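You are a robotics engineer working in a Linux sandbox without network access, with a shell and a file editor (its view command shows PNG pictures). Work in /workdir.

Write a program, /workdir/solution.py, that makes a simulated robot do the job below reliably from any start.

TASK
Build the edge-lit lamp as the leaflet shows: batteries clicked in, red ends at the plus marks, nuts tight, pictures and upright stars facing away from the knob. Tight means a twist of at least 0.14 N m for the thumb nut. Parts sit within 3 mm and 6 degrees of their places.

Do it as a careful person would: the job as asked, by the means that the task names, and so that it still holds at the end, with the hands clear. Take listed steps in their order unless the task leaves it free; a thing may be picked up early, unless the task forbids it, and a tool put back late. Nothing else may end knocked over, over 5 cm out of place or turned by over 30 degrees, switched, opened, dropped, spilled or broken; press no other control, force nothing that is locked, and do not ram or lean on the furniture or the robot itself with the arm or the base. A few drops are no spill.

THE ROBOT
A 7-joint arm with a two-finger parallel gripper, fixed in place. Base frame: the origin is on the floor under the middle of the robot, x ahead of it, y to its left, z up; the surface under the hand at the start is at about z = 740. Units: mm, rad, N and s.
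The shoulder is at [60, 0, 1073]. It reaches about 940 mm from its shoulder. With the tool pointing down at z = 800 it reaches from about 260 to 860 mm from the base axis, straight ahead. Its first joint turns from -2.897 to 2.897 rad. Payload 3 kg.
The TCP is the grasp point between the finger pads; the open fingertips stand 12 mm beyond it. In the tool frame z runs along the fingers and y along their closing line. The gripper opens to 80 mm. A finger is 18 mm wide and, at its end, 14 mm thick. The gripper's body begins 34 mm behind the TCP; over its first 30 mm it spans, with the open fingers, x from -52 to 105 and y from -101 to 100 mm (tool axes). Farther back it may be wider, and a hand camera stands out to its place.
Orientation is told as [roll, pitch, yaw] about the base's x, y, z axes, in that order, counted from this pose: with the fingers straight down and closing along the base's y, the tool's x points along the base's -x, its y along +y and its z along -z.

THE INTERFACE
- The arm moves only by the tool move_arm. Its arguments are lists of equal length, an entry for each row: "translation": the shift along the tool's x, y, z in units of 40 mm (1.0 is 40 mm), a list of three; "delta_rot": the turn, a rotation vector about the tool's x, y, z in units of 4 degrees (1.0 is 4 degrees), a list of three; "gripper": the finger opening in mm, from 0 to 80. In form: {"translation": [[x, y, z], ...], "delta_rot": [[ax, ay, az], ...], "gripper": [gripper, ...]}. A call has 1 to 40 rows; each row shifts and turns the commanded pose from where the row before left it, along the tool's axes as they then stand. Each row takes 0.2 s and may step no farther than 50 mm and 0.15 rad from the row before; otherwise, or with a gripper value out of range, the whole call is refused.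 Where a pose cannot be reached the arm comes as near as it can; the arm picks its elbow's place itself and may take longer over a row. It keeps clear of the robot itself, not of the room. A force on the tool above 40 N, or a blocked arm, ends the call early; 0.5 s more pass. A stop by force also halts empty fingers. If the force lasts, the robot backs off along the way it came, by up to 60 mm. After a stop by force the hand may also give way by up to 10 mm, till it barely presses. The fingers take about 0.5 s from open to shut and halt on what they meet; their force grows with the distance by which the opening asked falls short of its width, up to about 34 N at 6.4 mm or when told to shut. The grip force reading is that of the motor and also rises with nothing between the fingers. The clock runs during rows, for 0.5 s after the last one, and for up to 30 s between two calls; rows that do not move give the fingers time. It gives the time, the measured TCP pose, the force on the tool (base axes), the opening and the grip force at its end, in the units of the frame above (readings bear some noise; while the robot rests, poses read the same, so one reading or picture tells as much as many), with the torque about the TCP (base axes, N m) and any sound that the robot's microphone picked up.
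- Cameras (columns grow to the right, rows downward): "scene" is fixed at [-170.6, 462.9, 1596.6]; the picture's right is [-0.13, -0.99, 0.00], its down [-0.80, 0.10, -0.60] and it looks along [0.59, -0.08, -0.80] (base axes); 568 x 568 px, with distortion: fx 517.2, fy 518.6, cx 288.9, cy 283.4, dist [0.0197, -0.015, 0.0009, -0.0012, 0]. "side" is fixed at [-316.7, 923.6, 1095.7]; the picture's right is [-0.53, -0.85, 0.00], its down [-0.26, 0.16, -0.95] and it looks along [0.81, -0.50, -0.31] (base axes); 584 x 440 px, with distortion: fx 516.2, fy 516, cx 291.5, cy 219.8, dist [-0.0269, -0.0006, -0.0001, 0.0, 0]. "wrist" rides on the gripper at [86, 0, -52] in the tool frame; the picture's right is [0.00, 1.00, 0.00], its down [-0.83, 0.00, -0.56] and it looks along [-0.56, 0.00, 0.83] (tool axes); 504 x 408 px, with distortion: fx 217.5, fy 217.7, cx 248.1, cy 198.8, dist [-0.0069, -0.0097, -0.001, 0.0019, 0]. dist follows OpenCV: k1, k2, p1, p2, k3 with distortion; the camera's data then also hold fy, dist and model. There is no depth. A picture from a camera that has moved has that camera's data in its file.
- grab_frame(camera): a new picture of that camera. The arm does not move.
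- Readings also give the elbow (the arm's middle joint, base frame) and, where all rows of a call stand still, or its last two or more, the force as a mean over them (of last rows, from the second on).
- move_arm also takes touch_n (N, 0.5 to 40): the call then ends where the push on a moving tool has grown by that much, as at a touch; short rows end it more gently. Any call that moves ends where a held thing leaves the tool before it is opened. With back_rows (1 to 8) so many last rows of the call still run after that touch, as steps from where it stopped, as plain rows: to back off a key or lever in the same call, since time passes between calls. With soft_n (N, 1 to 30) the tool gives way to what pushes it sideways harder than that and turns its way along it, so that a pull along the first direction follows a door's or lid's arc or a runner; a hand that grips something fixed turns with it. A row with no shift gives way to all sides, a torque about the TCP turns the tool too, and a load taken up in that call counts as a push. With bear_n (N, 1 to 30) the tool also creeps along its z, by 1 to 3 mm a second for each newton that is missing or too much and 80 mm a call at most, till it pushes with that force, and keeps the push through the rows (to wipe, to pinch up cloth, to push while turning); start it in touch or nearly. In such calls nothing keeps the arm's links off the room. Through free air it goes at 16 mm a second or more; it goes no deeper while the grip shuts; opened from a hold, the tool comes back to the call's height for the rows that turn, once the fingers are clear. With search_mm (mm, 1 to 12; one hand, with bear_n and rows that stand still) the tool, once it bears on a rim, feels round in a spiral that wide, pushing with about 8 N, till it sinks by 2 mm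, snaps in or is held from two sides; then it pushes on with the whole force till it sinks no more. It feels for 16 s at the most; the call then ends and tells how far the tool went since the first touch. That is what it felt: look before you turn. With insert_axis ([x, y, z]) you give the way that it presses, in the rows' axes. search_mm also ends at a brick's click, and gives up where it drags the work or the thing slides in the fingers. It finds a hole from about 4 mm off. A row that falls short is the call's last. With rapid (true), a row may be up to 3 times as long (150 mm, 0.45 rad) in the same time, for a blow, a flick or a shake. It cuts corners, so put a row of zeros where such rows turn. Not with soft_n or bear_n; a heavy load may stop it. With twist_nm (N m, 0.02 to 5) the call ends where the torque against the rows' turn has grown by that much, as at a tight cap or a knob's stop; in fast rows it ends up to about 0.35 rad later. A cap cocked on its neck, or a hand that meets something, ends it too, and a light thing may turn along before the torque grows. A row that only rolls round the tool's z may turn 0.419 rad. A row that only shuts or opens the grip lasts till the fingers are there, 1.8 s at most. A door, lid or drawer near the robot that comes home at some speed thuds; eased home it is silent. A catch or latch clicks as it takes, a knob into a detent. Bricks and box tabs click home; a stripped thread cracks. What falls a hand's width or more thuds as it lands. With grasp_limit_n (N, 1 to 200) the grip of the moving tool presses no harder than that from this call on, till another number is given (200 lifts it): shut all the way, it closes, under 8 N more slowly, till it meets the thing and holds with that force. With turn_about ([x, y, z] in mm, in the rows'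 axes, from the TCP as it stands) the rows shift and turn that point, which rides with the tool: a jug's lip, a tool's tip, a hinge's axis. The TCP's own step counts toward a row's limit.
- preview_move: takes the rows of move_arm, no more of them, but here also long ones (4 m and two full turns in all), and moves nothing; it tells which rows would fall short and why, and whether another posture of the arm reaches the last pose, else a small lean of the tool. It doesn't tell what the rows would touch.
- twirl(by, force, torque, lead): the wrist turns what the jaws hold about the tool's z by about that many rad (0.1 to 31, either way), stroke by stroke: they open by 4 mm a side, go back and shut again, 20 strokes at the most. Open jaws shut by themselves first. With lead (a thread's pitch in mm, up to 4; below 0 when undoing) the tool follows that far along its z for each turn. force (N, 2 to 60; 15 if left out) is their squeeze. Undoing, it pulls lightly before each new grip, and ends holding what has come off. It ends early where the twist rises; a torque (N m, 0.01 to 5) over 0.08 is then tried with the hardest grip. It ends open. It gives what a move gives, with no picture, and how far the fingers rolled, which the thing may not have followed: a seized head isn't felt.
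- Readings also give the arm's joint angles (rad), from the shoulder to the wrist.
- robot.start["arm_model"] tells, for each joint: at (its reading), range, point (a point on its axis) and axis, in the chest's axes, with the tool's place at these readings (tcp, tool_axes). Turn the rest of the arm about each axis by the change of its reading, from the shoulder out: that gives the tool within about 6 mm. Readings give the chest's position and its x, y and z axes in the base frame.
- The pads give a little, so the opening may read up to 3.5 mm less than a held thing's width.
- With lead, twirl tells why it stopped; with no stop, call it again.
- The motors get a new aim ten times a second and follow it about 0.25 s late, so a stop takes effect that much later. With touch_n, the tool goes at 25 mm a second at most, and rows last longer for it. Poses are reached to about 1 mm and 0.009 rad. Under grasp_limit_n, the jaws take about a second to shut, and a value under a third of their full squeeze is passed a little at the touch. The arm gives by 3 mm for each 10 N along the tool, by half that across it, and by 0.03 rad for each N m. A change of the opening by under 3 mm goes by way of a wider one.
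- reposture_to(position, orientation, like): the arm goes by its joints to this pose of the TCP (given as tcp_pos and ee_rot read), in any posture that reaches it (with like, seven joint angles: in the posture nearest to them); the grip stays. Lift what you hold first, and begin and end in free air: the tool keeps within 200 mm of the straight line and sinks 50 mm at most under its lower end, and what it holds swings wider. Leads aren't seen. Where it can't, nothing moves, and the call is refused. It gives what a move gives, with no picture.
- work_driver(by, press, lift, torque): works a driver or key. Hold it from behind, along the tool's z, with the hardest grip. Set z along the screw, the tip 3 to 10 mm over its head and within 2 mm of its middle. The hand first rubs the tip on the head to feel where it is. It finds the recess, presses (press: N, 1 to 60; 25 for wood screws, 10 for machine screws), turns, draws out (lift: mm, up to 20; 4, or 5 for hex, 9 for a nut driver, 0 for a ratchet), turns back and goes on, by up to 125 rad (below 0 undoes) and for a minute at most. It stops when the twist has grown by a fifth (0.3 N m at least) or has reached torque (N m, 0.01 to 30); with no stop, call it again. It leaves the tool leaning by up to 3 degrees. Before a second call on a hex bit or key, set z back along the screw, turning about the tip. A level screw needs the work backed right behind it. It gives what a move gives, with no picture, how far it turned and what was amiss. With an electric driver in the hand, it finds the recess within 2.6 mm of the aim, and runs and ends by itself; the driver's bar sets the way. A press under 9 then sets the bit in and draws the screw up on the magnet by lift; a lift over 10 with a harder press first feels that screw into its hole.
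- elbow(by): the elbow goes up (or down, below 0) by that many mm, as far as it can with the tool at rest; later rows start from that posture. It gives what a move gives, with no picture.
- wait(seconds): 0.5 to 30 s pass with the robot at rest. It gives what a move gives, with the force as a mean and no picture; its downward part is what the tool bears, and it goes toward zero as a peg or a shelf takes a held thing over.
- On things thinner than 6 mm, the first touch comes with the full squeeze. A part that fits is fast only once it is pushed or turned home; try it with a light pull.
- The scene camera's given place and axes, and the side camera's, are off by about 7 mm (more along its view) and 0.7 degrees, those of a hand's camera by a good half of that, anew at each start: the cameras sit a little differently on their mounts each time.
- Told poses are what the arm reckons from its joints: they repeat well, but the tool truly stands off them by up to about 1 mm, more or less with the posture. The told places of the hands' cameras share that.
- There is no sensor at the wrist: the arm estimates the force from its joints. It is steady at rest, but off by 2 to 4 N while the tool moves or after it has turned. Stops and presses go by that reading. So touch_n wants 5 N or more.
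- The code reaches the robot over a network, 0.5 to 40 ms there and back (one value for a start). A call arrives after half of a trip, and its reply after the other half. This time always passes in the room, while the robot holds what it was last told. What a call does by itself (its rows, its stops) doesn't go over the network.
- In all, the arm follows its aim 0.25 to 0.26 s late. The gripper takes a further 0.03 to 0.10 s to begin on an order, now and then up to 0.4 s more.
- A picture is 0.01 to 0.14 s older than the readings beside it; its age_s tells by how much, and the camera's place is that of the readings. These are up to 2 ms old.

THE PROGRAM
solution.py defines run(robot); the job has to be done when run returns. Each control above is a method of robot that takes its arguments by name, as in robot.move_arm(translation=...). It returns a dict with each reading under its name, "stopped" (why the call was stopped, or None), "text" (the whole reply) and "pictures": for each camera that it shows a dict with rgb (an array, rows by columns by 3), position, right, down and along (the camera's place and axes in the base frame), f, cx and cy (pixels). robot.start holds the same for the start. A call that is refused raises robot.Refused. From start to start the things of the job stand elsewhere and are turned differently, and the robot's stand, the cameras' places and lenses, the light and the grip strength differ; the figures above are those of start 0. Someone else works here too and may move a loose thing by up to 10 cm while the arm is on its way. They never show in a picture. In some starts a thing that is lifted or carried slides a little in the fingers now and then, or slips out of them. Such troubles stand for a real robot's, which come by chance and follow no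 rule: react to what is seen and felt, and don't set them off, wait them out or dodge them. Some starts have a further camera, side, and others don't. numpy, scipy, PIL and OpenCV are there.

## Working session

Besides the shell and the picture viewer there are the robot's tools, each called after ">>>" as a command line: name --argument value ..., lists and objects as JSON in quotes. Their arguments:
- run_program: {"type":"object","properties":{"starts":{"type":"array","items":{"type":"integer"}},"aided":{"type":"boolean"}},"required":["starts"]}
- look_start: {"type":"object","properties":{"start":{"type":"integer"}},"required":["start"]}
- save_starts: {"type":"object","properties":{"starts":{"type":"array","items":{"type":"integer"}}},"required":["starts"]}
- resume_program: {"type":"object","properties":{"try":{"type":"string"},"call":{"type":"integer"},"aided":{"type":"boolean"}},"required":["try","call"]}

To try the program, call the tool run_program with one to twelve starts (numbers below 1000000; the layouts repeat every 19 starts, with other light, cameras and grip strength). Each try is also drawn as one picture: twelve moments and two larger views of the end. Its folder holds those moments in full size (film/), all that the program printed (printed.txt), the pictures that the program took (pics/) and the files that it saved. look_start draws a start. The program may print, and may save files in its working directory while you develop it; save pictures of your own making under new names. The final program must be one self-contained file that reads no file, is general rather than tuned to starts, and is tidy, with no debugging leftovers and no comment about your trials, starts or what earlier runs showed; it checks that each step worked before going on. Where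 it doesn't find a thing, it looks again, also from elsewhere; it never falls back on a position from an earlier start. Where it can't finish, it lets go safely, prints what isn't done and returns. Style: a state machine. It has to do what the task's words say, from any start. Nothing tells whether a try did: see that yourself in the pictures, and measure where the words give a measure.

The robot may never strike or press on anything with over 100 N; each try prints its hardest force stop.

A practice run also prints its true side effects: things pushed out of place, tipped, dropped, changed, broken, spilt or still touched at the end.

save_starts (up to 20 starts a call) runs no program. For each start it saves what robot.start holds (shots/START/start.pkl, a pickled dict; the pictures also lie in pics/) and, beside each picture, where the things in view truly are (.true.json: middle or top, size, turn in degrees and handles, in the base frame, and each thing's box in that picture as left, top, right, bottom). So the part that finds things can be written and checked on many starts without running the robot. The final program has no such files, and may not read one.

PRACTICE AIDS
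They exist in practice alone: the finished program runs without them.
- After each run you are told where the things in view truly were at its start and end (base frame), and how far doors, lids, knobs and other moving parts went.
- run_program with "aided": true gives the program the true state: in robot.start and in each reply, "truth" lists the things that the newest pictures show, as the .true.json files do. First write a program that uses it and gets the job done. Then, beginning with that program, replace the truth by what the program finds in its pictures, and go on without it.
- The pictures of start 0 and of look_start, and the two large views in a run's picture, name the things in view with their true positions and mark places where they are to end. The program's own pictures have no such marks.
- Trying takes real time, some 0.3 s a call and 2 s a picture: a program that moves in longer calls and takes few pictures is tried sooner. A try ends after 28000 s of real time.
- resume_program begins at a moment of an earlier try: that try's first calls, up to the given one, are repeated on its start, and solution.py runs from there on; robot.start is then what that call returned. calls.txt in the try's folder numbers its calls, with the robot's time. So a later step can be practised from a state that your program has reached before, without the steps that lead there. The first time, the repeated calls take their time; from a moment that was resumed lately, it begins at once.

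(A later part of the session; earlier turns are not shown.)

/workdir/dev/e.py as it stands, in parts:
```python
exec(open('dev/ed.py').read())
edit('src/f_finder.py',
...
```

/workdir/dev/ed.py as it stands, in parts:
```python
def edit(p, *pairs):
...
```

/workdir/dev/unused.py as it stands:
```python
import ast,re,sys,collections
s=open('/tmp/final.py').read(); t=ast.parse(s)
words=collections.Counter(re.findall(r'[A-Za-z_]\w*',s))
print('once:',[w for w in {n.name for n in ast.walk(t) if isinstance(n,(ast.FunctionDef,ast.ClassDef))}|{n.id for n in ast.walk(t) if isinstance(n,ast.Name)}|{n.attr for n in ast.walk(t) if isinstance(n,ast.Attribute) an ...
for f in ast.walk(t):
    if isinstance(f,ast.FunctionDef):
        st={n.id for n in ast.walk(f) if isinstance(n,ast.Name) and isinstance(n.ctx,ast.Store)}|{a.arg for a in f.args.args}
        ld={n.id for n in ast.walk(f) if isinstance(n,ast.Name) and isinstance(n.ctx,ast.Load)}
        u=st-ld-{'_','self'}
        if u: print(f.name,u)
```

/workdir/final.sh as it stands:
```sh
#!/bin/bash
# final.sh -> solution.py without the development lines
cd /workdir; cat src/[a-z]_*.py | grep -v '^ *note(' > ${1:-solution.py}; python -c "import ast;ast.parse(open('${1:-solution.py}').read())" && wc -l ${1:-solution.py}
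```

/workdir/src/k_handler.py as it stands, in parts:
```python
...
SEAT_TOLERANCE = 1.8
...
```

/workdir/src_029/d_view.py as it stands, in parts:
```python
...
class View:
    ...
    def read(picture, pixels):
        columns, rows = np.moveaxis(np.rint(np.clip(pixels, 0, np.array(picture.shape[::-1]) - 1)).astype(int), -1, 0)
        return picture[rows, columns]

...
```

```bash
cd /workdir; cat src/l_job.py
```

```text
# ---------------------------------------------------------------------------- the job

# Rounds of pictures: the distance from the shoulder, and bearings from where the fixed camera looks.
SURVEY_ROUNDS = ((600, (-0.33, 0.1, 0.53)), (470, (-0.35, 0.0, 0.35, 0.7)), (730, (-0.25, 0.0, 0.3, 0.7)))
RACK_PULLS = (28, 45, 65, 90, 110, 130, 150)
STEPS_BEFORE_PANELS = len(ROWS) + len(CLIPS)
# Limits for each of the leaflet's steps.
MOST_SETBACKS, MOST_CHOICES, MOST_STRAIGHTENINGS, MOST_REGRIPS = 12, 30, 12, 10
# A part that is straightened again is pressed and drawn with more effort, in so many grades.
EFFORTS = 4
# Where to aim beside a seat, by the number of times that the part has not gone in.
DITHERS = ((0, 0), (0, 0), (2, 0), (-2, 0), (0, 1.5), (0, -1.5))


class State(Enum):
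    SURVEY = auto()
    CHOOSE = auto()
    PLACE_BASE = auto()
    PULL_RACK = auto()
    PULL_DECK = auto()
    RIGHT_PART = auto()
    PICK = auto()
    PARK = auto()
    LEVEL = auto()
    FIT = auto()
    TIGHTEN = auto()
    VERIFY = auto()
    PRESS = auto()
    STRAIGHTEN = auto()
    REGRIP_NUT = auto()
    RECOVER = auto()
    SEARCH = auto()
    RETURN_RACK = auto()
    FINISH = auto()
    GIVE_UP = auto()


class Job:
    """The state machine. Each state is a method that does its work and names the next state."""

    def __init__(self, robot):
        self.hand, self.refused = Handler(robot), robot.Refused
        self.bench, self.floor = self.hand.bench, None
        self.plan, self.seat, self.sought, self.rack_home = None, None, None, None
        # Steps whose part is in the lamp but may not be home, was felt to be home, or is a nut not yet tight.
        self.doubtful, self.felt, self.slack = set(), set(), set()
        self.leaning, self.straightened = {}, Counter()
        self.reached, self.setbacks, self.choices, self.misses = 0, 0, 0, 0

    @property
    def step(self):
        """The first of the leaflet's steps that isn't done, or None."""
        undone = {*range(len(STEPS))} - {*self.bench.fitted} | self.doubtful | self.slack
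        return min(undone, default=None)

    def run(self, state=State.SURVEY):
        while state:
            try:
                note('STATE', state.name, state is State.CHOOSE and dump(self) or '')
                state = getattr(self, state.name.lower())()
            except (Setback, self.refused) as trouble:
                print(f"{state.name}: {trouble}")
                note('SETBACK', trouble)
                self.setbacks += getattr(trouble, "weight", 1)
                if state is State.GIVE_UP:
                    return
                state = State.RECOVER if self.setbacks <= MOST_SETBACKS else State.GIVE_UP

    def survey(self):
        hand, bench, views = self.hand, self.bench, []
        scene = View(hand.arm.picture("scene"))
        middle = hand.chain.bearing(scene.ground(scene.centre, bench.table)[0])
        for distance, bearings in SURVEY_ROUNDS:
            first = not views
            views += hand.sweep(middle + np.array(bearings), distance)
            if self.floor is None and not self._find_stations(views):
                continue
            bench.find_parts(views, only_missing=not first)
            self.floor = Floor(bench, views)
            note('found', [(p.name, p.pose[:3, 3].round().tolist()) for p in bench.loose], bench.table, six(MOUNT, hand.mount))
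            if not any(bench.missing(name) for name in bench.kinds):
                return State.CHOOSE
        if self.floor is None:
            raise Setback("the base and the rack were not both found")
        if self.step not in (None, *bench.fitted) and not bench.named(STEPS[self.step][0]):
            raise DeadEnd(f"no {STEPS[self.step][0]} was found")
        return State.CHOOSE

    def _find_stations(self, views):
        """Finds the base, the rack and the mat, and calibrates the camera on the base."""
        hand, bench = self.hand, self.bench
        bases = bench.search(bench.base, BASE_LOOK, bench.table + PLATE_HEIGHT, views)
        if not (bases and bench.find_rack(views)):
            return False
        bench.base.pose = bases[0].pose
        hand.calibrate()
        for view in views:
            view.pose = view.tool @ hand.mount
        bench.find_rack(views)
        self.rack_home = bench.rack.pose
        for mat in bench.search(bench.mat, MAT_LOOK, bench.table, views, least=0.66):
            bench.mat.pose = mat.pose
        return True

    def choose(self):
        bench, step = self.bench, self.step
        if self.leaning:
            return State.STRAIGHTEN
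        if step is None:
            return State.RETURN_RACK
        if step > self.reached:
            self.reached, self.setbacks, self.choices, self.misses = step, 0, 0, 0
        self.choices += 1
        if self.choices > MOST_CHOICES:
            return State.GIVE_UP
        self.sought, self.seat = bench.fitted.get(step), None
        if step in self.doubtful:
            return State.PRESS
        if step in self.slack:
            return State.REGRIP_NUT
        name = STEPS[step][0]
        if not bench.named(name):
            bench.upset.add(name)
            return State.SURVEY
        self.sought = max(bench.named(name), key=lambda part: part.better is not None)
        if self.sought.better:
            return State.RIGHT_PART
        if step <= STEPS_BEFORE_PANELS and self.floor.base_margin() < (-10 if bench.fitted else 0):
            return State.PLACE_BASE
        if self._plan_step():
            return State.PICK
        if self.choices == 1:
            return State.SEARCH
        return State.PULL_DECK if name == "deck" else State.PULL_RACK

    def _plan_step(self):
        """Plans to fit the next part, or else to bring it where it is easier to take; false if neither can be done."""
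        bench, (name, seat) = self.bench, STEPS[self.step]
        parts = bench.named(name)
        goals = [bench.base.pose @ seat @ parts[0].release @ flip for flip in parts[0].flips]
        self.plan = best_plan(bench, parts, goals)
        if self.plan:
            self.seat = inv(bench.base.pose) @ self.plan.goal
            return True
        return name not in (*RACK_SLOTS, "deck") and self._plan_parking(parts)

    def _plan_parking(self, parts, shunned=()):
        """Plans to put one of the parts where it is out of the way and easy to take; false if none can be taken."""
        for most in (1, 6):
            plans = [best_plan(self.bench, [part], self.floor.parking(part, shunned, most), False) for part in parts]
            self.plan, self.seat = min(filter(None, plans), key=lambda plan: plan.cost, default=None), None
            if self.plan:
                return True
        return False

    def place_base(self):
        bench, self.sought = self.bench, self.bench.base
        small = [part for part in bench.loose if part.look and part.name != "deck"]
        way, blocking = self.floor.base_way(small)
        while blocking:
            note(' base way', six(way[0], way[-1]), [p.name for p in blocking])
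            if self._plan_parking(blocking, [bench.base.at(pose) for pose in way]):
                return State.PICK
            small = [part for part in small if part not in blocking]
            way, blocking = self.floor.base_way(small)
        note(' base way', six(way[0], way[-1]), [])
        for leg in (way, way[:len(way) // 2 + 1]):
            plan = best_slide(bench, leg)
            if plan:
                self.hand.slide_base(plan, leg)
                self.hand.look_at_lamp()
                self.choices += 1
                return State.PLACE_BASE if len(leg) < len(way) and self.choices < MOST_CHOICES else State.CHOOSE
        raise DeadEnd("no post of the base can be reached")

    def _helps(self, rack_pose):
        """Whether the next part could be taken with the rack at another pose."""
        now = self.bench.rack.pose
        self.bench.move_rack(rack_pose)
        possible = self._plan_step()
        self.bench.move_rack(now)
        return possible

    def pull_rack(self):
        bench, rack = self.bench, self.bench.filled_rack()
        pulled = -apply(inv(self.rack_home), rack.pose[:3, 3])[1]
        distance = next((distance for distance in RACK_PULLS if pulled + distance < RACK_PULLS[-1] + 10
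                         and self._helps(rack.pose @ shift(y=6 - distance))), None)
        if distance is None or not bench.named("green pane"):
            raise DeadEnd(f"the {STEPS[self.step][0]} can't be reached")
        way = [rack.at(rack.pose @ shift(y=-y)) for y in np.linspace(10, distance + 5, 6)]
        blocking = [body for body in bench.bodies(bench.rack, *bench.racked())
                    if min(moved.distance(apply(body.pose, body.points)) for moved in way) < 2]
        note(' pull', distance, [p.name for p in blocking])
        if blocking:
            if all(body in bench.loose for body in blocking) and self._plan_parking(blocking, way):
                return State.PICK
            raise DeadEnd(f"the {blocking[0].name} is in the rack's way")
        self.sought, self.seat = bench.rack, None
        bench.move_rack(self.hand.push(bench.rack, BEHIND_GREEN_PANE, -distance))
        self.hand.look_at_rack()
        return State.CHOOSE

    def pull_deck(self):
        deck = self.bench.named("deck")[0]
        if norm((deck.pose - self.bench.battens.pose)[:2, 3]) > 40:
            raise DeadEnd("the deck can't be reached")
        deck.pose = self.hand.push(deck, BEYOND_DECK_SLOT, -35)
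        self.bench.find_parts([self.hand.view_of(deck.pose[:3, 3], distance=320.0)])
        note(' deck at', [six(self.bench.battens.pose, d.pose) for d in self.bench.named("deck")])
        return State.CHOOSE

    def right_part(self):
        """Plans to set a toppled part down in a better posture, or else to bring it where there is room for that."""
        bench, part = self.bench, self.sought
        choices = [([goal for spot in spots for goal in part.turned(spot)], True)
                   for spots in self.floor.clearings(part, part.better)]
        choices.append((self.floor.clearings(part, part)[0], False))
        plans = (best_plan(bench, [part], goals, direct, self.floor.clutter(part)) for goals, direct in choices)
        self.plan, self.seat = next(filter(None, plans), None), None
        note(' right', qi(part), [len(c[0]) for c in choices], bool(self.plan))
        if self.plan is None:
            raise DeadEnd(f"the toppled {part.name} can't be reached")
        return State.PICK

    def pick(self):
        note('STEP', self.step, self.plan.part.name, 'PARK' * (self.seat is None), 'cost', round(self.plan.cost, 1), 'grip', (g := self.plan.grip).hold[:3, 3].round(), g.hold[:3, 2], round(g.hold[0, 0], 1), 'skew', offset(g.hold, g.pick)[3:].round(1))
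        self.sought = self.plan.part
        self.hand.take(self.plan)
        self.doubtful &= {*self.bench.fitted}
        return State.PARK if self.seat is None else self._fitting()

    def _fitting(self):
        return State.LEVEL if self.misses and self.plan.part.name in PANELS else State.FIT

    def park(self):
        self.hand.put_down(self.plan.goal)
        self.sought = self.bench.loose[-1]
        if self.plan.part.better:
            self.bench.find_parts([self.hand.view_of(self.sought.pose[:3, 3])])
            note(' found', [(qi(p), p.pose[:3, 3].round().tolist(), round(yaw_of(p.pose), 1)) for p in self.bench.named(self.sought.name)])
        return State.CHOOSE

    def level(self):
        """Stands the held panel on bare table, since a miss may have turned it between the fingers."""
        hand, part, hold = self.hand, self.plan.part, self.plan.grip.hold
        standing = best_stand(self.bench, [spot @ hold for spot in self.floor.clearings(part, part)[1]], hand.arm.pose)
        if standing is not None:
            hand.held.pose = inv(hold)
            hand.travel(raised(standing, 50))
            hand.level(standing, height=16, depth=23, force=20)
        return State.FIT

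    def fit(self):
        hand, part = self.hand, self.plan.part
        seat = shift(*DITHERS[self.misses % len(DITHERS)]) @ self.seat
        hand.align(seat, suspect=self.misses > 0 and part.name not in PANELS)
        if part.name == "nut" and self.choices < MOST_REGRIPS and hand.off_centre():
            return self._put_back()
        self.misses += 1
        if part.name == "battery":
            short = 0.0 if hand.click_in(seat) else math.inf
        else:
            short = hand.lower(seat, self.misses - 1)
        if short > max(SEAT_TOLERANCE, 0.3 * part.depth * (part.name not in PANELS)):
            raise Setback(f"the {part.name} did not go in")
        if part.name == "nut":
            self._enter(part, doubtful=False)
            return State.TIGHTEN
        hand.let_go(over=part.rise)
        self._enter(part, doubtful=short > SEAT_TOLERANCE)
        return State.VERIFY

    def _put_back(self):
        """Turns the plan into one of setting the held part down where it lay, to be looked at and taken anew."""
        self.plan.goal, self.seat = self.plan.part.pose, None
        self.bench.upset.add(self.plan.part.name)
        return State.PARK

    def _seated(self, part):
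        """The part of this step as it lies in its seat, turned the way it was to be let go."""
        seat = STEPS[self.step][1]
        return part.at(self.bench.base.pose @ flat(*seat[:3, 3], yaw_of(self.seat)))

    def _enter(self, part, doubtful):
        """Notes that the part of this step is in the lamp."""
        step = self.step
        self.bench.fitted[step] = self._seated(part)
        self.felt.discard(step)
        if doubtful:
            self.doubtful.add(step)
        if part.name == "nut":
            self.slack.add(step)

    def tighten(self):
        step = self.step
        self.doubtful.add(step)
        rolled = self.hand.tighten(self.bench.fitted[step])
        note(' rolled', round(rolled, 1))
        self.slack.remove(step)
        if rolled > 0.85 * THREAD_ANGLE:
            self.doubtful.remove(step)
        self.hand.let_go()
        return State.VERIFY

    def verify(self):
        """Looks whether the newest part sits in its place, and whether the others that lie open still do."""
        bench, view = self.bench, self.hand.look_at_lamp()
        newest, deck = next(reversed(bench.fitted)), bench.lamp()
        self.leaning = {}
        for step, part in bench.fitted.items():
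            covered = deck is not bench.base and part.pose[2, 3] < deck.pose[2, 3] and not part.name.endswith("pane")
            in_view = not covered and extent(part, view, bench.bodies(part)) >= LEAST_EXTENT
            lean = self.hand.lean_of(part, view) if in_view else None
            if lean is None and (in_view or step == newest) and step not in self.felt:
                self.doubtful.add(step)
            if lean is not None and part.askew(lean) and self.straightened[step] < MOST_STRAIGHTENINGS:
                self.leaning[step] = lean
        return State.CHOOSE

    def straighten(self):
        step = min(self.leaning)
        self.sought, self.seat = self.bench.fitted[step], None
        self.straightened[step] += 1
        self.hand.press(self.sought, self.leaning.pop(step), (self.straightened[step] - 1) % EFFORTS)
        note(' STRAIGHT', self.sought.name)
        return State.VERIFY

    def press(self):
        """Presses a doubtful part home and feels its height. What stays proud is taken up again."""
        bench, step = self.bench, self.step
        part = bench.fitted[step]
        proud = self.hand.press(part)
        note(' PROUD', part.name, proud)
        if proud is not None and proud < -3:
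            bench.remove(part)
            self.doubtful.remove(step)
            self.slack.discard(step)
            raise Setback(f"the {part.name} is not in its place")
        if proud is None or proud < SEAT_TOLERANCE:
            self.doubtful.remove(step)
            self.felt.add(step)
            return State.CHOOSE
        if part.name == "nut":
            self.slack.add(step)
            return State.REGRIP_NUT
        if part.name.endswith("bar") and self.straightened[step] < EFFORTS:
            middle = bench.base.pose[:3, 3] + ROWS["pink"] * bench.base.pose[:3, 1]
            outward = sorted(part.leans[1:], key=lambda lean: -norm(apply(part.pose @ lean, 18 * UP) - middle))
            self.leaning[step] = outward[self.straightened[step] % 2]
            return State.STRAIGHTEN
        seat = STEPS[step][1]
        self.seat = seat @ part.release @ inv(bench.base.pose @ seat) @ part.pose
        self.plan = best_plan(bench, [part], [part.pose])
        if self.plan is None:
            raise Setback(f"the {part.name} does not sit in its place")
        self.plan.grip = self.plan.grip.higher(proud)
        return State.PICK

    def regrip_nut(self):
        bench, step = self.bench, self.step
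        nut = bench.fitted[step]
        plan = best_plan(bench, [nut], [nut.pose])
        if plan is None:
            raise DeadEnd("the nut can't be reached")
        self.doubtful.add(step)
        self.hand.grasp(plan)
        return State.TIGHTEN

    def recover(self):
        hand = self.hand
        if not hand.held:
            hand.let_go()
            return State.SURVEY if self.floor is None else State.SEARCH
        hand.go(raised(hand.arm.aim, hand.held.depth + 10), speed=40)
        if self.seat is None:
            return State.PARK
        if self.setbacks % 3 == 0 and hand.held.name not in RACK_SLOTS:
            return self._put_back()
        hand.look_at_lamp()
        return self._fitting()

    def search(self):
        """Looks for the thing last gone for: where it lay and, if it was lost on the way, where it was to go."""
        hand, bench, thing = self.hand, self.bench, self.sought
        lost = thing is not None and thing.name in bench.kinds and bench.missing(thing.name)
        if lost:
            bench.upset.add(thing.name)
        if thing in (None, bench.base, *bench.fitted.values()) or self.step in bench.fitted:
            hand.look_at_lamp()
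        elif thing is bench.rack or thing.name in RACK_SLOTS:
            view = hand.look_at_rack()
            if lost and hand.lean_of(thing.at(bench.slot(thing.name)), view) is not None:
                bench.loose.append(thing.at(bench.slot(thing.name)))
        elif not lost and thing not in bench.loose:
            return State.CHOOSE
        elif self.setbacks % 4 == 3 and thing.better is None:
            bench.remove(thing)
            return State.SURVEY
        else:
            bench.upset |= {thing.name} if self.setbacks > 1 else set()
            bench.find_parts([hand.view_of(thing.pose[:3, 3], (0.0, 0.0, 0.9, -0.9)[self.setbacks % 4])])
            note(' found', [(qi(p), p.pose[:3, 3].round().tolist(), round(yaw_of(p.pose), 1)) for p in bench.named(thing.name)])
        if lost and bench.missing(thing.name):
            view = hand.look_at_lamp()
            if self.seat is not None and hand.lean_of(self._seated(thing), view) is not None:
                self._enter(thing, doubtful=True)
            bench.find_parts([view], only_missing=True)
        return State.CHOOSE

    def return_rack(self):
        bench = self.bench
        distance = -apply(inv(self.rack_home), bench.rack.pose[:3, 3])[1]
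        if distance < 35:
            return State.FINISH
        self.sought = bench.rack
        bench.move_rack(self.hand.push(bench.rack, BEFORE_RACK_STEP, distance))
        self.hand.look_at_rack()
        return State.RETURN_RACK

    def finish(self):
        self.hand.stand_clear()
        print("The lamp is built.")

    def give_up(self):
        first = len(STEPS) if self.step is None else self.step
        print("Not done:", ", ".join(name for name, _ in STEPS[first:]) or "putting the rack back")
        if self.hand.held:
            self.hand.put_down(self.plan.part.pose)
        else:
            self.hand.let_go()
        self.hand.stand_clear()


def run(robot):
    Job(robot).run()
```

```bash
cd /workdir; cat src/k_handler.py
```

```text
# ---------------------------------------------------------------------------- handling parts

STANDING = np.array([5, 5, 0.3, 0.001, 0.001, 0.04])
FIRMLY_HELD = np.array([2.0, 0.25, 0.6, 0.004, 0.01, 0.004])
SLID = np.array([6.0, 0.25, 6.0, 0.004, 0.2, 0.004])
SEATED = np.array([0.6, 0.6, 4.0, 0.01, 0.04, 0.005])
SEAT_TOLERANCE = 1.8
BACKLASH = 0.6
THREAD_LENGTH, THREAD_PITCH = 4.7, 0.8
THREAD_ANGLE = 2 * math.pi * THREAD_LENGTH / THREAD_PITCH
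# Twists to ask for, call by call; the later ones suit a weak grip.
NUT_TORQUES = (0.19,) * 6 + (0.165, 0.145)
TWIRL_ANGLE = 10.4
NUT_GRIP_HEIGHT = 15.0


def size_of(change):
    """One figure for a shift and a turn: the turn counts as the shift that it gives 100 mm out."""
    return norm(change * [1, 1, 1, 100, 100, 100])


class Handler(Worker):
    """Takes parts up and puts them into their places."""

    def _besides(self, view, *bodies):
        return self.bench.bodies(*bodies) + ([self.held.at(view.tool @ self.held.pose)] if self.held else [])

    def _tracked(self, body, view, sigma, *members):
        """The pose at which a view shows a body, or None."""
        pose, share = track(body, view, self._besides(view, body, *members), sigma)
        note(' seen', body.name, six(body.pose, pose), round(share, 2))
        if share > 0.6 or share > 0.4 and size_of(offset(body.pose, pose)) < 3:
            return flat(*pose[:3, 3], yaw_of(body.pose if body.name == "nut" and len(body.spins) == 1 else pose))
        return None

    def sight(self, body, view):
        """Renews a body's pose, or that of what it stands in; false if the view should show it there but doesn't."""
        bench = self.bench
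        if body in (bench.rack, *bench.racked()):
            pose = self._tracked(bench.filled_rack(), view, STANDING, bench.rack, *bench.racked())
            if pose is not None:
                bench.move_rack(raised(pose, bench.table + RACK_FLOOR - pose[2, 3]))
        elif body in (bench.base, *bench.fitted.values()):
            if self.held and extent(bench.lamp(), view, self._besides(view, bench.lamp())) < 2 * LEAST_EXTENT:
                return True
            pose = self._tracked(bench.lamp(), view, STANDING)
            if pose is not None:
                bench.move_lamp(pose)
        else:
            pose = self._tracked(body, view, RESTING)
            if pose is not None:
                body.pose = pose
            if body.postures and body.name in bench.upset:
                twin, share, _ = recognise(body, view, bench.bodies(body), True)
                note(' posture', [p.solids for p in body.postures].index(twin.solids), round(share, 2), six(body.pose, twin.pose))
                if share > 0.6 and not twin.lies_like(body):
                    bench.remove(body)
                    bench.loose.append(twin)
                    return False
        return pose is not None

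    def look_at_lamp(self):
        """Finds the lamp anew from above, and gives the picture."""
        bench = self.bench
        for side, distance in ((0.0, 230.0), (0.9, 300.0), (-0.9, 300.0)):
            lamp = bench.lamp()
            view = self.view_of(lamp.pose[:3, 3] + 30 * UP, side, distance)
            if self.sight(bench.base, view):
                return view
            look = BASE_LOOK if lamp is bench.base else DECK_LOOK
            for found in bench.search(lamp, look, lamp.pose[2, 3], [view], near=lamp.pose[:3, 3]):
                bench.move_lamp(found.pose)
                return view
        raise Setback("the lamp was not found")

    def look_at_rack(self):
        """Finds the rack anew from above, and gives the picture."""
        bench = self.bench
        for side in (0.0, 0.9, -0.9):
            view = self.view_of(bench.rack.pose[:3, 3] + 50 * UP, side, 300.0)
            if self.sight(bench.rack, view) or bench.find_rack([view]):
                return view
        raise Setback("the rack was not found")

    def lean_of(self, part, view):
        """How a view shows a part to stand off its pose; None if it doesn't show the part there."""
        others = self.bench.bodies(part)
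        fits = [(*measure(part.at(part.pose @ lean), [view], others, SEATED, (4, 2))[:2], lean) for lean in part.leans]
        pose, share, lean = max(fits, key=lambda fit: fit[1] - 0.3 * abs(offset(part.pose, fit[0])[3]))
        note(' SEATED', part.name, six(part.pose, pose), round(share, 2), when=share < 0.7 and part.name != 'nut' or 'pane' in part.name.split() or part is self.bench.fitted.get(max(self.bench.fitted, default=0)))
        if share > (0.25 if part.name == "nut" else 0.5) and abs((pose - part.pose @ lean)[2, 3]) < 4.5:
            return inv(part.pose) @ pose
        return None

    def sight_held(self, view, suspect):
        """Measures how the part sits in the fingers. It may have slid; where that is suspected, less proof will do."""
        held, others = self.held.at(view.tool @ self.held.pose), self.bench.bodies()
        pose, share, _ = measure(held, [view], others, FIRMLY_HELD, (6, 3, 2), view.tool)
        note(' held', six(view.tool, pose @ inv(self.held.pose)), round(share, 2))
        if held.name.endswith("pane"):
            pose = pose if share > 0.6 else held.pose
        elif share < 0.85 and held.name != "star panel":
            slid, slid_share, _ = measure(held, [view], others, SLID, (16, 10, 6, 3, 2), view.tool)
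            note(' slid', six(view.tool, slid @ inv(self.held.pose)), round(slid_share, 2))
            margin = 0.05 if suspect else 0.25 if held.name in RACK_SLOTS else 0.12
            pose = slid if slid_share > max(0.6 if suspect else 0.72, share + margin) else pose
        self.held.pose = inv(view.tool) @ pose

    def approach(self, body, grip, opening, height):
        """Has a close look at a body, and brings the fingers to a height over their place; gives that place."""
        bench, tool = self.bench, body.pose @ grip.pick
        sheets = bench.racked() if body in (bench.rack, *bench.racked()) else []
        tops = [apply(sheet.pose, sheet.corners)[:, 2].max() for sheet in sheets]
        hover = raised(tool, max(HOVER, max(tops, default=0) + 20 - tool[2, 3]))
        self.travel(hover)
        if not self.sight(body, self.picture()):
            raise Setback(f"the {body.name} is not where it was")
        tool, self.arm.opening = body.pose @ grip.pick, opening
        self.go(raised(tool, hover[2, 3] - tool[2, 3]), raised(tool, height), speed=SAFE_DESCENT, rest=1)
        return tool

    def come_down(self, body, grip, opening):
        """Brings the open fingers down to their place at a body; gives that place."""
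        arm, tool = self.arm, self.approach(body, grip, opening, 22)
        arm.feel(-19 * UP, speed=18)
        arm.feel((tool[2, 3] - arm.aim[2, 3]) * UP, speed=6)
        if arm.pose[2, 3] > tool[2, 3] + 4:
            raise Setback(f"the fingers met something on the way down to the {body.name}")
        return tool

    def grasp(self, plan):
        tool = self.come_down(plan.part, plan.grip, plan.opening)
        self.arm.grip(0)
        if self.arm.stopped:
            self.arm.move(raised(self.arm.aim, 0.8))
            self.arm.grip(0)
        if not max(1.5, plan.grip.width - 4) < self.arm.gap < plan.grip.width + 2:
            raise Setback(f"the {plan.part.name} was not gripped")
        return tool

    def take(self, plan):
        arm, tool = self.arm, self.grasp(plan)
        self.held = plan.part.at(shift(*offset(arm.pose, tool)[:3] * [1, 0, 1]) @ inv(plan.grip.hold))
        self.held_gap = arm.gap
        self.bench.remove(plan.part)
        self.go(raised(arm.aim, 35), speed=40)

    def slide_base(self, plan, way):
        self.grasp(plan)
        hold = inv(self.bench.base.pose) @ self.arm.aim
        self.go(*[pose @ hold for pose in way[1:]], speed=30, rest=1)
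        self.bench.move_lamp(way[-1])
        self.let_go()

    def push(self, body, grips, distance):
        """Pushes a body along its own y with the sides of the fingers; gives the pose that it should then have."""
        grip = best_push(self.bench, body, grips)
        if grip is None:
            raise Setback(f"the {body.name} can't be pushed")
        self.come_down(body, grip, grip.width)
        way = body.pose[:3, 1] * np.sign(distance)
        free = self._free_way(way) if body is self.bench.rack else 0
        self.go(shift(*way * (free + abs(distance))) @ self.arm.aim, speed=25, rest=1)
        self.go(shift(*3 * UP - 3 * way) @ self.arm.aim, raised(self.arm.aim, 40), speed=50)
        return shift(*way * abs(distance)) @ body.pose

    def _free_way(self, way):
        """How far the fingers can go before they meet the rack or what stands in it."""
        rack, hand = self.bench.filled_rack(), apply(self.arm.pose, fingers(round(self.arm.gap)).points)
        return next((step for step in range(1, 25) if rack.distance(hand + step * way) < 0.5), 25)

    def press(self, part, lean=np.eye(4), effort=0):
        """Presses on a fitted part's top and draws it upright; gives how far it stood proud, or None.

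        A pane is drawn past upright and back, so that its foot slides to the middle of the groove.
        """
        top = top_of(part)
        aside = (apply(lean, top) - top) * [0, 1, 0]
        grip = best_push(self.bench, part, presses(*top + aside))
        if grip is None:
            return None
        arm, tool = self.arm, self.approach(part, grip, 0.0, 14)
        arm.feel(-(16 + PRESS_HOVER) * UP, touch_n=22 if part.name == "battery" else 10 + 6 * effort)
        if arm.pose[2, 3] < tool[2, 3] - PRESS_HOVER - 1.2:
            arm.feel(-3 * UP)
        proud = arm.pose[2, 3] - tool[2, 3] + PRESS_HOVER
        if aside.any() and (proud > SEAT_TOLERANCE or part.name.endswith("pane")):
            depth, excesses = (4.0, (5 + effort, 1 + 0.7 * effort)) if part.name.endswith("pane") else (1.5, [1.3 * effort])
            way, bearing = part.pose[:3, :3] @ -aside, raised(tool, proud - PRESS_HOVER - depth)
            self.go(bearing, *(shift(*way + excess * unit(way)) @ bearing for excess in excesses), speed=8, rest=1)
        self.go(raised(arm.aim, 4), raised(arm.aim, 30), speed=50)
        return proud

    def _tool_for(self, seat):
        return self.bench.base.pose @ seat @ inv(self.held.pose)

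    def level(self, standing, height, depth, force):
        """Stands the held sheet on something flat, which undoes a tilt and tells how far it has slid."""
        arm = self.arm
        self.go(raised(standing, height), speed=40)
        if arm.feel(-(height + depth) * UP, touch_n=force) and arm.pose[2, 3] < arm.aim[2, 3] + 3:
            raise Setback(f"nothing was felt under the {self.held.name}")
        note(' level', round(arm.pose[2, 3] - standing[2, 3], 1))
        self.held.pose = inv(raised(standing, arm.pose[2, 3] - standing[2, 3])) @ standing @ self.held.pose
        self.go(raised(arm.aim, 6), speed=40)

    def align(self, seat, suspect):
        """Brings the held part over its seat in the lamp, by what the camera shows of both."""
        height = self.held.depth + 9
        self.travel(raised(self._tool_for(seat), height))
        for look in range(3):
            view = self.picture()
            if not self.sight(self.bench.base, view):
                raise Setback("the lamp is not where it was")
            if look == 0 and self.held.name.endswith("pane"):
                self.level(raised(self._tool_for(shift(y=-7) @ seat), self.held.depth), height=9, depth=7, force=14)
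            else:
                self.sight_held(view, suspect and look == 0)
            hover = raised(self._tool_for(seat), height)
            if size_of(offset(self.arm.aim, hover)) < 2.5:
                return
            self.go(hover, rest=1, speed=50)

    def off_centre(self):
        """Whether the held nut has slid so far that the wrist would not turn it about its own axis."""
        bottom, top = apply(self.held.pose, lattice(0, 0, (0, 14)))
        note(' centre', bottom, top)
        return max(norm(bottom[:2]), norm(top[:2])) > 1.8 or bottom[2] > NUT_GRIP_HEIGHT + 2.5

    def _end_first(self, seat, misses):
        """Tool poses that sway one end of the held part into its opening, push it to the stop, and sway in the other.

        A miss can turn a pane between the fingers, so it is then pushed much farther, with its ends leading by turns.
        """
        part, tool = self.held, inv(self.held.pose)
        lead = max(part.ends, key=lambda end: norm(end - tool[:3, 3]))
        swing = 1.6 + 0.008 * tool[2, 3] + 0.8 * min(misses, 2)
        sway = asides = swing * np.array([1, 1, 0, -1, -1, 0] * 4)
        # The leading end's height, the other end's height above that, and the shift inward, before and after.
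        before, after = (-3.5, 5, -0.8), (-3.5, 0, -0.8)
        if part.name in PANELS:
            before, after = (-7.5, 9, -0.8), (-7.5, 4, -2.2)
            asides = np.r_[sway, min(4.0, swing + 0.011 * norm(lead - tool[:3, 3])) * np.sin(turns(12))]
        elif part.name.endswith("pane") and misses:
            before, after, lead = (-3.5, 5, -6), (-12, 0, -6), lead if misses % 2 else -lead
        along, length = unit(lead), 2 * norm(lead)
        across, slide = np.cross(UP, along), 0.0 if part.name == "deck" else 1 + 0.005 * tool[2, 3]

        def pose(height, tilt=before[1], inward=2.0 + 0.4 * (part.name in PANELS), aside=0.0, veer=0.0):
            spot = lead + (part.depth + height) * UP - inward * slide * along + aside * across
            return (self.bench.base.pose @ seat @ shift(*spot) @ turn(*(tilt * across + veer * UP) / length)
                    @ shift(*-lead) @ tool)

        return ([pose(height) for height in (8, 8, 6, 4, 2.5, 2.5)]
                + [pose(height, aside=aside) for height, aside in zip(np.linspace(2.5, before[0], len(asides)), asides)]
                + [pose(*before)] * 2
                + [pose(*stage, veer=veer) for stage, veer in zip(np.linspace(before, after, len(sway)), sway)]
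                + [pose(*after[:2], 0), pose(after[0], 0, 0)])

    def _circling(self, seat):
        """Tool poses that circle the held nut down onto its stud."""
        tool, heights = self._tool_for(seat), self.held.depth + np.linspace(2, -2.5, 24)
        return [shift(1.3 * math.cos(k), 1.3 * math.sin(k), height) @ tool for k, height in enumerate(heights)] + [
            raised(tool, heights[-1])]

    def click_in(self, seat):
        """Presses the held battery into its clip; false if it didn't click."""
        self.go(raised(self._tool_for(seat), self.held.depth + 5), speed=40, rest=1)
        self.arm.feel(-(self.held.depth + 9) * UP, touch_n=24)
        note(' short', round(self.arm.pose[2, 3] - self._tool_for(seat)[2, 3], 1), self.arm.heard)
        return "snap" in self.arm.heard

    def lower(self, seat, misses):
        """Lowers the held part into its seat, or a nut to where its thread begins; gives how far short it stopped."""
        arm, name = self.arm, self.held.name
        self.go(*(self._circling(seat) if name == "nut" else self._end_first(seat, misses)), speed=40)
        note(' entered', six(arm.aim, arm.pose))
        bottom = self._tool_for(seat)[2, 3] + (THREAD_LENGTH if name == "nut" else 0)
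        for _ in range(2):
            arm.feel((bottom - 2.5 - arm.aim[2, 3]) * UP)
            note(' short', round(arm.pose[2, 3] - bottom, 1))
            if arm.pose[2, 3] < bottom + SEAT_TOLERANCE:
                break
        return arm.pose[2, 3] - bottom

    def tighten(self, nut):
        """Turns the nut between the fingers until its twist holds; gives the angle that this took.

        The tool can creep up or down as it twirls, so it is set back to the nut's height now and then.
        """
        arm, rolled, self.held = self.arm, 0.0, None
        for torque in NUT_TORQUES:
            rolled += arm.twirl(by=TWIRL_ANGLE, force=60, torque=torque, lead=THREAD_PITCH * (rolled < THREAD_ANGLE))
            if "torque asked" in str(arm.stopped):
                arm.grip(0)
                self.go(arm.aim @ turn(z=0.3), rest=1)
                return rolled
            if arm.gap < 15:
                break
            self.go(raised(arm.aim, nut.pose[2, 3] + NUT_GRIP_HEIGHT + 1.5 - arm.aim[2, 3]), speed=20)
        raise Setback("the nut did not get tight")

    def put_down(self, goal):
        """Sets the held part down outside the lamp."""
        part = self.held
        self.travel(raised(goal @ inv(part.pose), 35))
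        self.go(raised(self.arm.aim, -5 if part.name in RACK_SLOTS else -22), speed=40)
        self.arm.feel(((goal @ inv(part.pose) - self.arm.aim)[2, 3] - 3) * UP, speed=12, touch_n=6)
        self.let_go()
        self.bench.loose.append(part.settled(goal))

    def let_go(self, over=0.0):
        """Opens the fingers as far as there is room, or wide once lifted over a neighbour, and draws them off."""
        arm, cloud = self.arm, self.bench.cloud(self.bench.base if self.held is None else None)
        way = unit(UP + (arm.pose @ self.held.pose)[:3, 2]) if self.held else UP
        if over:
            self.go(raised(arm.aim, (arm.pose - arm.aim)[2, 3] + over + BACKLASH), speed=30, rest=1)
        self.held = None
        arm.grip(arm.gap + next((spare for spare in (12, 8)
                                 if over or self.bench.room(raised(arm.pose, 3), arm.gap + spare, cloud)[0] > 1), 5))
        self.go(shift(*30 * way) @ arm.aim, speed=50)
```

```bash
cd /workdir; ./final.sh /tmp/final.py; awk 'length>120 {print FILENAME": "FNR": "length}' /tmp/final.py; python dev/unused.py; cat dev/hooks.py; nproc; free -g
```

```text
2356 /tmp/final.py
/tmp/final.py: 1804: 124
once: ['choose', 'place_base', 'straighten', 'regrip_nut', 'give_up', 'Exception', 'property', 'right_part', 'park', 'pull_rack', 'finish', 'reversed', 'super', 'recover', 'return_rack', 'verify', 'survey', 'pull_deck']


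# ---- development hooks (not part of the final program)
import pickle, time, sys
RESUME_FOR = 520
FORCED = ''
np.set_printoptions(precision=2, suppress=True, linewidth=200)
class Logged:
    """counts calls, logs them"""
    def __init__(s, robot): s.r = robot; s.n = 0; s.start = robot.start; s.Refused = robot.Refused; s.log = open('log.txt', 'w'); s.t = 0; s.truth = None
    def __getattr__(s, k):
        f = getattr(s.r, k)
        def g(**kw):
            o = f(**kw); s.n += 1; s.t = o.get('t', s.t)
            if s.t > CAP[0]: raise SystemExit('dev time cap')
            if k == 'twirl' or 'heard' in o['text']: s.log.write('   RAW ' + repr({a: b for a, b in o.items() if a not in ('text', 'pictures', 'tcp_pos', 'ee_rot', 'joint angles', 'elbow', 'chest position', 'chest axes', 'truth')})[:700] + '\n')
            if o.get('truth'): s.truth = o['truth']
            if k != 'grab_frame':
                extra = [l for l in o['text'].split('\n') if not l.startswith(('t:', 'tcp', 'ee_', 'contact', 'wrist_t', 'finger_g', 'grasp_f', 'joint a', 'elbow', 'chest', 'joints allow', 'mean force', 'stops so far'))]
                opts = {a: b for a, b in kw.items() if a not in ('translation', 'delta_rot', 'gripper', 'position', 'orientation', 'like')}
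                s.log.write(f"  {s.n} t{s.t} {k[:4]} {len(kw.get('gripper', []))} {opts} {o['tcp_pos']} {o['ee_rot']} F{o['contact_force']} T{o['wrist_torque']} g{o['finger_gap']}/{o['grasp_force']} {' | '.join(extra)[:260]}\n"); s.log.flush()
            return o
        return g
LOG = None; CAP = [3600]
def note(*a, when=True):
    if when: LOG.log.write(' '.join(str(x) for x in a) + '\n'); LOG.log.flush()
_pic = Worker.picture
def _picture(self):
    p = dict(self.arm.picture('wrist')); p['tcp'] = self.arm.pose[:3, 3].copy(); p['gap'] = self.arm.gap; p['mount'] = self.mount
    p['bodies'] = [(b.name, b.pose) for b in self.bench.bodies()]; p['quarters'] = [qi(b) for b in self.bench.bodies()]; p['held'] = self.held and (self.held.name, self.held.pose); p['table'] = self.bench.table
    p['truth'] = LOG.truth
    pickle.dump(p, open(f'v{LOG.n:04d}.pkl', 'wb')); note(f'  {LOG.n} picture')
    return View(p, p['tcp'], p['gap'], self.mount)
Worker.picture = _picture
def qi(p): return [q.solids for q in p.postures].index(p.solids) if p.postures else 0
def six(a, b): return (offset(a, b) * [1, 1, 1, 1e3, 1e3, 1e3]).round(1)
def dump(job):
    w = job.hand; B = w.bench; F = job.floor
    pickle.dump(dict(mount=w.mount, table=B.table, aim=w.arm.aim, opening=w.arm.opening, fixed=[b.pose for b in (B.base, B.rack, B.mat, B.battens)], loose=[(p.name, p.pose) for p in B.loose], quarters=[qi(p) for p in B.loose], upset=B.upset, leaning=job.leaning,
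        fitted={i: (p.name, p.pose) for i, p in B.fitted.items()}, floor=(F.corner, F.strange), home=job.rack_home, sets=(job.doubtful, job.felt, job.slack)), open(f's{LOG.n:04d}.pkl', 'wb')); note('  state', LOG.n)
def restore_bench(B, s):
    B.table = s['table']; B.base.pose, B.rack.pose, B.mat.pose, B.battens.pose = s['fixed']; B.loose = [(B.kinds[n].postures[q] if q else B.kinds[n]).at(p) for (n, p), q in zip(s['loose'], s.get('quarters', [0] * 99))]; B.upset = s.get('upset', set()); B.fitted = {i: B.kinds[n].at(p) for i, (n, p) in s['fitted'].items()}
    F = Floor.__new__(Floor); F.bench = B; F.corner, F.strange = s['floor']; st = np.arange(0, 1400, CELL); F.spots = F.corner + st + 1j * st[:, None]; return F
def restore(job, f):
    s = pickle.load(open(f, 'rb')); w = job.hand; w.mount, w.arm.aim, w.arm.opening, job.rack_home = s['mount'], s['aim'], s['opening'], s['home']; job.floor = restore_bench(job.bench, s); job.doubtful, job.felt, job.slack = s.get('sets', (set(), set(), set())); job.leaning = s.get('leaning', {})
def run(robot):
    global LOG
    LOG = Logged(robot); job = Job(LOG)
    import glob
    if robot.start['t'] > 0:
        for f in sorted(glob.glob('/workdir/runs/*/s0*.pkl'), reverse=True):
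            if FORCED in f if FORCED else norm(pickle.load(open(f, 'rb')).get('aim', np.eye(4))[:3, 3] - robot.start['tcp_pos']) < 2.2 and any(f' t{robot.start["t"] - d:.1f} ' in open(f[:-9] + 'log.txt').read() for d in (0, .1, .2, .3)):
                LOG.n = int(f[-8:-4]); CAP[0] = robot.start['t'] + RESUME_FOR; restore(job, f); note('restored', f); return job.run(State.CHOOSE)
        raise SystemExit('no state')
    job.run()
2
               total        used        free      shared  buff/cache   available
Mem:               3           0           3           0           0           3
Swap:              0           0           0
```

```bash
cd /workdir; sed -n 1,200p dev/ghost.py
```

```text
# runs the real Job on a kinematic ghost arm, from saved surveys
exec(open('/workdir/dev/p1.py').read().split("def simulate")[0])
import pickle
def dump(j): pass
OUT=[]
def note(*a, when=True):
    if a[0]=='STEP':
        if a[3] or a[5]>2.5 or a[2]=='pink pane': OUT.append(f"{'park-' if a[3] else ''}{a[2]}({a[5]}{' %s %.1f'%(a[7][[0,2]],a[8][0]) if 'pane' in a[2] and 'panel' not in a[2] else ''})")
        G.ctx=a[2]
    elif a[0]=='SETBACK': OUT.append('!'+str(a[1]).upper())
    elif a[0]==' base way' and not a[2]: OUT.append(f'base{a[1][[0,1,5]].round()}')
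    elif a[0]==' pull': OUT.append(f'rack{a[1]}{a[2]}')
    elif a[0]==' deck at': OUT.append('pulldeck')
    elif a[0]=='STATE':
        G.state=a[1]
        if os.environ.get('TR'): sys.stdout.write(a[1]+' '+' '.join(OUT[-1:])+'\n'); sys.stdout.flush()
def print(*a,**k): OUT.append(' '.join(map(str,a))) if not ':' in str(a[0]) or 'Not' in a[0] else 0
class G: state=ctx=''; seen=set(); t=0
def flag(s):
    k=(s.split('=')[0],G.state,G.ctx)
    if k not in G.seen: G.seen.add(k); OUT.append(f'[{G.state[:4]} {G.ctx}: {s}]')
class Robot:
    class Refused(Exception): pass
    def __init__(s,i): s.start=load(f'/workdir/shots/{i}/start.pkl')
def ghost(k):
    i=k%19; R=np.random.default_rng(k); OUT.clear(); G.seen=set(); t0=time.time(); job=Job(Robot(i)); h=job.hand; a=h.arm; B=job.bench
    if i==7: job.floor=restore_bench(B,load(sorted(glob.glob(f'/workdir/runs/020_start45/s0*.pkl'))[0]))
    elif i<12: job.floor=restore_bench(B,load(sorted(glob.glob(f'/workdir/runs/012_start{i+19}/s0*.pkl'))[0]))
    else:
        B0,F=bench_of(i); B.__dict__.update({k:v for k,v in B0.__dict__.items() if k!='chain'}); F.bench=B; job.floor=F
    job.rack_home=B.rack.pose; im0=draw(B,job.floor); a.opening=0
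    def check(p,target):
        s=CH.stretch(p)-FULL_STRETCH
        if s>3: flag(f'stretch={s:.0f}')
        cl=B.cloud(target,*[B.battens]*(G.ctx=='deck')); cl=cl[norm(cl-p[:3,3],axis=1)<300]
        f,m=B.room(p,a.gap,cl)
        if f<-1 and G.state not in('PULL_RACK','RETURN_RACK','PULL_DECK'): flag(f'finger={f:.1f}')
        if m<1 and G.state not in('PULL_RACK','RETURN_RACK','PLACE_BASE'): flag(f'palm={m:.1f}')
    def rows(poses,**o):
        if 'grasp_limit_n' in o: a.gap=(19 if G.state=='PLACE_BASE' else job.plan.grip.width-1) if a.opening==0 else a.opening
        elif not h.held and G.state not in('PLACE_BASE','TIGHTEN'): a.gap=a.opening
        for p in poses[::-3]: check(p,B.base if G.state=='PLACE_BASE' else job.plan and job.plan.part if G.state!='FIT' or h.held else None)
        a.aim=a.pose=poses[-1]; a.stopped=None; a.heard='snap'; j=CH.solve(a.pose); a.joints=a.joints if j is None else j; return True
    def swing(goal,j):
        r=h._way_room(a.joints,j,B.cloud())
        if r<8: flag(f'way={r:.0f}')
        a.aim=a.pose=goal; a.joints=j; a.stopped=None; return True
    def feel(step,**o):
        if o.get('touch_n') in (14,20) and G.state in('FIT','LEVEL'): a.move(shift(z=-9 if G.state=='FIT' else -16)@a.aim); G.state=='LEVEL' and OUT.append(f'level{a.aim[:2,3].round()}'); return False
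        if G.state in('FIT','PARK') and G.ctx not in('pink pane','green pane'): step=step+(4 if G.ctx=='battery' and G.state=='FIT' else 2.5)*UP
        a.move(shift(*step)@a.aim); return True
    def twirl(**o):
        cl=B.cloud(B.fitted[job.step]); r=min(B.room(a.pose@turn(z=q),30,cl)[1] for q in turns(24))
        if r<5: flag(f'twirl={r:.0f}')
        a.stopped='torque asked'; return 37
    a._rows,a.swing,a.feel,a.twirl=rows,swing,feel,twirl
    if os.environ.get('MISS'):
        low=h.lower
        h.lower=lambda seat,misses: low(seat,misses)+5*(h.held.name in PANELS and misses==0)
    h.picture=lambda:None; h.sight=lambda b,v:True; h.sight_held=lambda v,s:None; h.lean_of=lambda p,v:np.eye(4); globals()['extent']=lambda *a:99; B.find_parts=lambda *a,**k:None
    def survey(): OUT.append('SURVEY'); return State.GIVE_UP
    job.survey=survey
    def recover(): return None
    if not os.environ.get('MISS'): job.recover=recover
    if k>=19:
        jig=lambda p,d,r: p@flat(*R.normal(0,d,2),0,R.normal(0,r))
        for p in B.loose:
            if p.look: p.pose=jig(p.pose,.8,.01)
        B.move_lamp(jig(B.base.pose,.5,.003))
        pd,sb,pu,pick=h.put_down,h.slide_base,h.push,job.pick
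        def put_down(goal):
            pd(goal); p=B.loose[-1]; p.pose=jig(p.pose,1,.03)
        def slide_base(plan,way):
            sb(plan,way); B.move_lamp(jig(B.base.pose,3,.025))
        def push(body,grips,d):
            p=pu(body,grips,d); return jig(p,abs(d)/40,abs(d)/2500)
        events={int(R.integers(0,6)):'move'} if R.random()<.7 else {}
        for _ in range(R.integers(0,3)): events.setdefault(int(R.integers(0,16)),'drop')
        count=[0]
        def picking():
            part=job.plan.part
            if not part.look or part.name=='deck': return pick()
            count[0]+=1; ev=events.get(count[0]-1)
            if not ev: return pick()
            plan=job.floor.clearance(B.bodies(part)); here=part.pose[:3,3]
            for _ in range(400):
                kind=B.kinds[part.name]; yaw=yaw_of(part.pose)
                if ev=='move': spot=here[:2]+R.uniform(30,100)*unit(R.normal(size=2))
                else:
                    if kind.postures: kind=kind.postures[R.choice([0,2,2,2,3] if 'bar' in part.name else [0,1,2])]
                    spot=here[:2]+R.normal(0,20,2)+(B.base.pose[:2,3]-here[:2])*max(0,R.uniform(-1,1)); yaw+=R.normal(0,.3)
                new=kind.at(flat(*spot,B.table+kind.rest,yaw))
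                if job.floor.read(plan,in_plan(apply(new.pose,new.points))).min()>(12 if ev=='move' else 4) and 380<CH.distance(new.pose[:3,3])<820:
                    B.remove(part); B.loose.append(new); OUT.append(f'<{ev} {part.name} {qi(new)}>'); job.setbacks+=1; return State.CHOOSE
            return pick()
        h.put_down,h.slide_base,h.push,job.pick=put_down,slide_base,push,picking
        job.recover=lambda:(State.CHOOSE if not h.held else None)
    job.run(State.CHOOSE)
    if k>=19:
        bad='built' not in OUT[-1]; O=[o for o in OUT if 'battery: finger=-1' not in o and not o.startswith('pink pane(')]
        O=[o for o,b in zip(O,['']+O) if o!=b]
        OUT[:]=O if bad else ['ok',f"parks{sum(o.startswith('park') for o in OUT)}"]+[o for o in O if o[0] in '[!']
        if bad: pickle.dump(dict(table=B.table,fixed=[b.pose for b in (B.base,B.rack,B.mat,B.battens)],loose=[(p.name,p.pose) for p in B.loose],quarters=[qi(p) for p in B.loose],fitted={i:(p.name,p.pose) for i,p in B.fitted.items()},floor=(job.floor.corner,job.floor.strange)),open(f'/tmp/g{k}.pkl','wb'))
    sys.stdout.write(f'{k}/{i}: '+' '.join(OUT)+f' {time.time()-t0:.0f}s\n'); sys.stdout.flush()
    im=np.ascontiguousarray(np.hstack([im0,draw(B,job.floor)])); cv2.putText(im,str(k),(5,20),0,.7,(255,0,0),2); return im
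if __name__=='__main__':
    from multiprocessing import Pool
    L=[x for a in sys.argv[1:] for x in (range(*map(int,a.split(':'))) if ':' in a else [int(a)])] or range(19)
    out(Pool(2).map(ghost,L,1)[:6],2)
```

```bash
cd /workdir; python - <<'E'
exec(open('dev/ed.py').read())
edit('src/k_handler.py',
("""        if aside.any() and (proud > SEAT_TOLERANCE or part.name.endswith("pane")):
            depth, excesses = (4.0, (5 + effort, 1 + 0.7 * effort)) if part.name.endswith("pane") else (1.5, [1.3 * effort])
""","""        is_pane = part.name.endswith("pane")
        if aside.any() and (proud > SEAT_TOLERANCE or is_pane):
            depth, excesses = (4.0, (5 + effort, 1 + 0.7 * effort)) if is_pane else (1.5, [1.3 * effort])
"""))
E
./build.sh src/[a-z]_*.py dev/hooks.py; (timeout 560 python dev/ghost.py 0:19 > /tmp/ghost.txt 2>&1); cut -c1-330 /tmp/ghost.txt
```

```text
2436 solution.py
0/0: [FIT battery: finger=-1.6] park-battery(2.5) rack28[] pink pane(0.6 [ 21. 109.] -0.3) The lamp is built. 20s
1/1: park-battery(0.0) park-nut(0.2) park-battery(1.8) base[-20. -70. 300.] [FIT battery: finger=-1.6] star panel(3.9) pink pane(2.4 [-48.  60.] 0.8) The lamp is built. 29s
3/3: park-nut(0.1) base[ -106.    -3. -1300.] [FIT battery: finger=-1.6] pulldeck pulldeck pink pane(1.0 [ 21. 109.] 0.0) The lamp is built. 22s
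2/2: park-blue bar(0.0) base[-14. -52. 200.] [FIT battery: finger=-1.6] rack28[] battery(5.2) pink pane(0.6 [ 21. 109.] -0.3) The lamp is built. 33s
4/4: [FIT battery: finger=-1.6] battery(3.7) pink pane(0.6 [ 21. 109.] -0.3) The lamp is built. 21s
5/5: park-nut(0.0) park-pink bar(0.0) base[-28. -14.   0.] [FIT battery: finger=-1.6] park-battery(3.7) park-nut(1.9) rack45[] pink pane(0.6 [ 21. 109.] -0.3) green pane(2.7 [-50.  74.] 0.8) The lamp is built. 28s
6/6: base[ -17.  -39. -100.] [FIT battery: finger=-1.6] star panel(3.9) park-nut(0.8) pink pane(4.9 [ 23. 114.] 0.3) green pane(2.7 [-50.  74.] 0.8) The lamp is built. 22s
8/8: park-pink bar(0.3) base[-26. -30. 200.] [FIT battery: finger=-1.6] park-battery(3.0) [PICK battery: finger=-2.0] park-nut(1.5) pink pane(0.6 [ 21. 109.] -0.3) The lamp is built. 26s
9/9: base[-36.  -5.   0.] [FIT battery: finger=-1.6] park-nut(1.9) pink pane(3.0 [-48.  60.] 0.8) [FIT pink pane: palm=-0.0] The lamp is built. 20s
10/10: park-nut(0.0) park-battery(0.0) park-pink bar(0.1) base[   5. -103.  400.] [FIT battery: finger=-1.6] battery(3.0) star panel(3.9) park-nut(1.4) pink pane(2.5 [-48.  60.] 0.8) The lamp is built. 23s
7/7: park-nut(0.0) park-nut(0.0) park-nut(0.0) base[   56.    58. -1600.] park-pink bar(8.2) [FIT battery: finger=-1.6] park-battery(2.7) rack130[] park-battery(4.3) pink pane(0.6 [ 21. 109.] -0.3) green pane(4.3 [-55.  77.] 0.6) The lamp is built. 88s
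11/11: base[-35.  -9. 200.] [FIT battery: finger=-1.6] park-battery(4.9) pink pane(0.6 [ 21. 109.] -0.3) The lamp is built. 29s
12/12: base[ -33.  -39. -800.] [FIT battery: finger=-1.6] park-nut(1.4) rack65[] pink pane(0.6 [ 21. 109.] -0.3) The lamp is built. 23s
13/13: park-nut(0.1) park-nut(0.1) base[-27.  67. 200.] [FIT battery: finger=-1.6] battery(4.5) rack90[] pink pane(1.0 [ 21. 109.] 0.0) green pane(4.8 [-55.  77.] 0.6) The lamp is built. 33s
14/14: park-nut(0.0) park-nut(0.0) park-nut(0.1) base[ -68.  -88. 1500.] [FIT battery: finger=-1.6] park-battery(4.6) pulldeck park-nut(1.5) rack65[] pink pane(1.0 [ 21. 109.] 0.0) green pane(4.3 [-55.  77.] 0.6) The lamp is built. 33s
16/16: park-battery(1.0) base[-28. -28. 200.] [FIT battery: finger=-1.6] park-battery(2.1) pulldeck pink pane(1.8 [ 21. 109.] 0.0) The lamp is built. 23s
15/15: park-nut(0.0) park-battery(0.0) park-nut(0.1) base[ -38. -101.    0.] [FIT battery: finger=-1.6] pulldeck rack45[] pink pane(0.6 [ 21. 109.] -0.3) The lamp is built. 27s
17/17: park-battery(0.0) park-nut(0.0) park-battery(1.0) base[  75.  -49. 1900.] [FIT battery: finger=-1.6] star panel(3.9) rack28[] pink pane(3.0 [-48.  60.] 0.8) [FIT pink pane: palm=-0.0] The lamp is built. 23s
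18/18: park-pink bar(0.0) park-nut(0.0) park-nut(0.0) park-nut(0.1) park-battery(0.0) park-blue bar(1.2) base[ -49. -135.  200.] [FIT battery: finger=-1.6] battery(4.6) pulldeck rack28[] pink pane(0.6 [ 21. 109.] -0.3) The lamp is built. 29s
```

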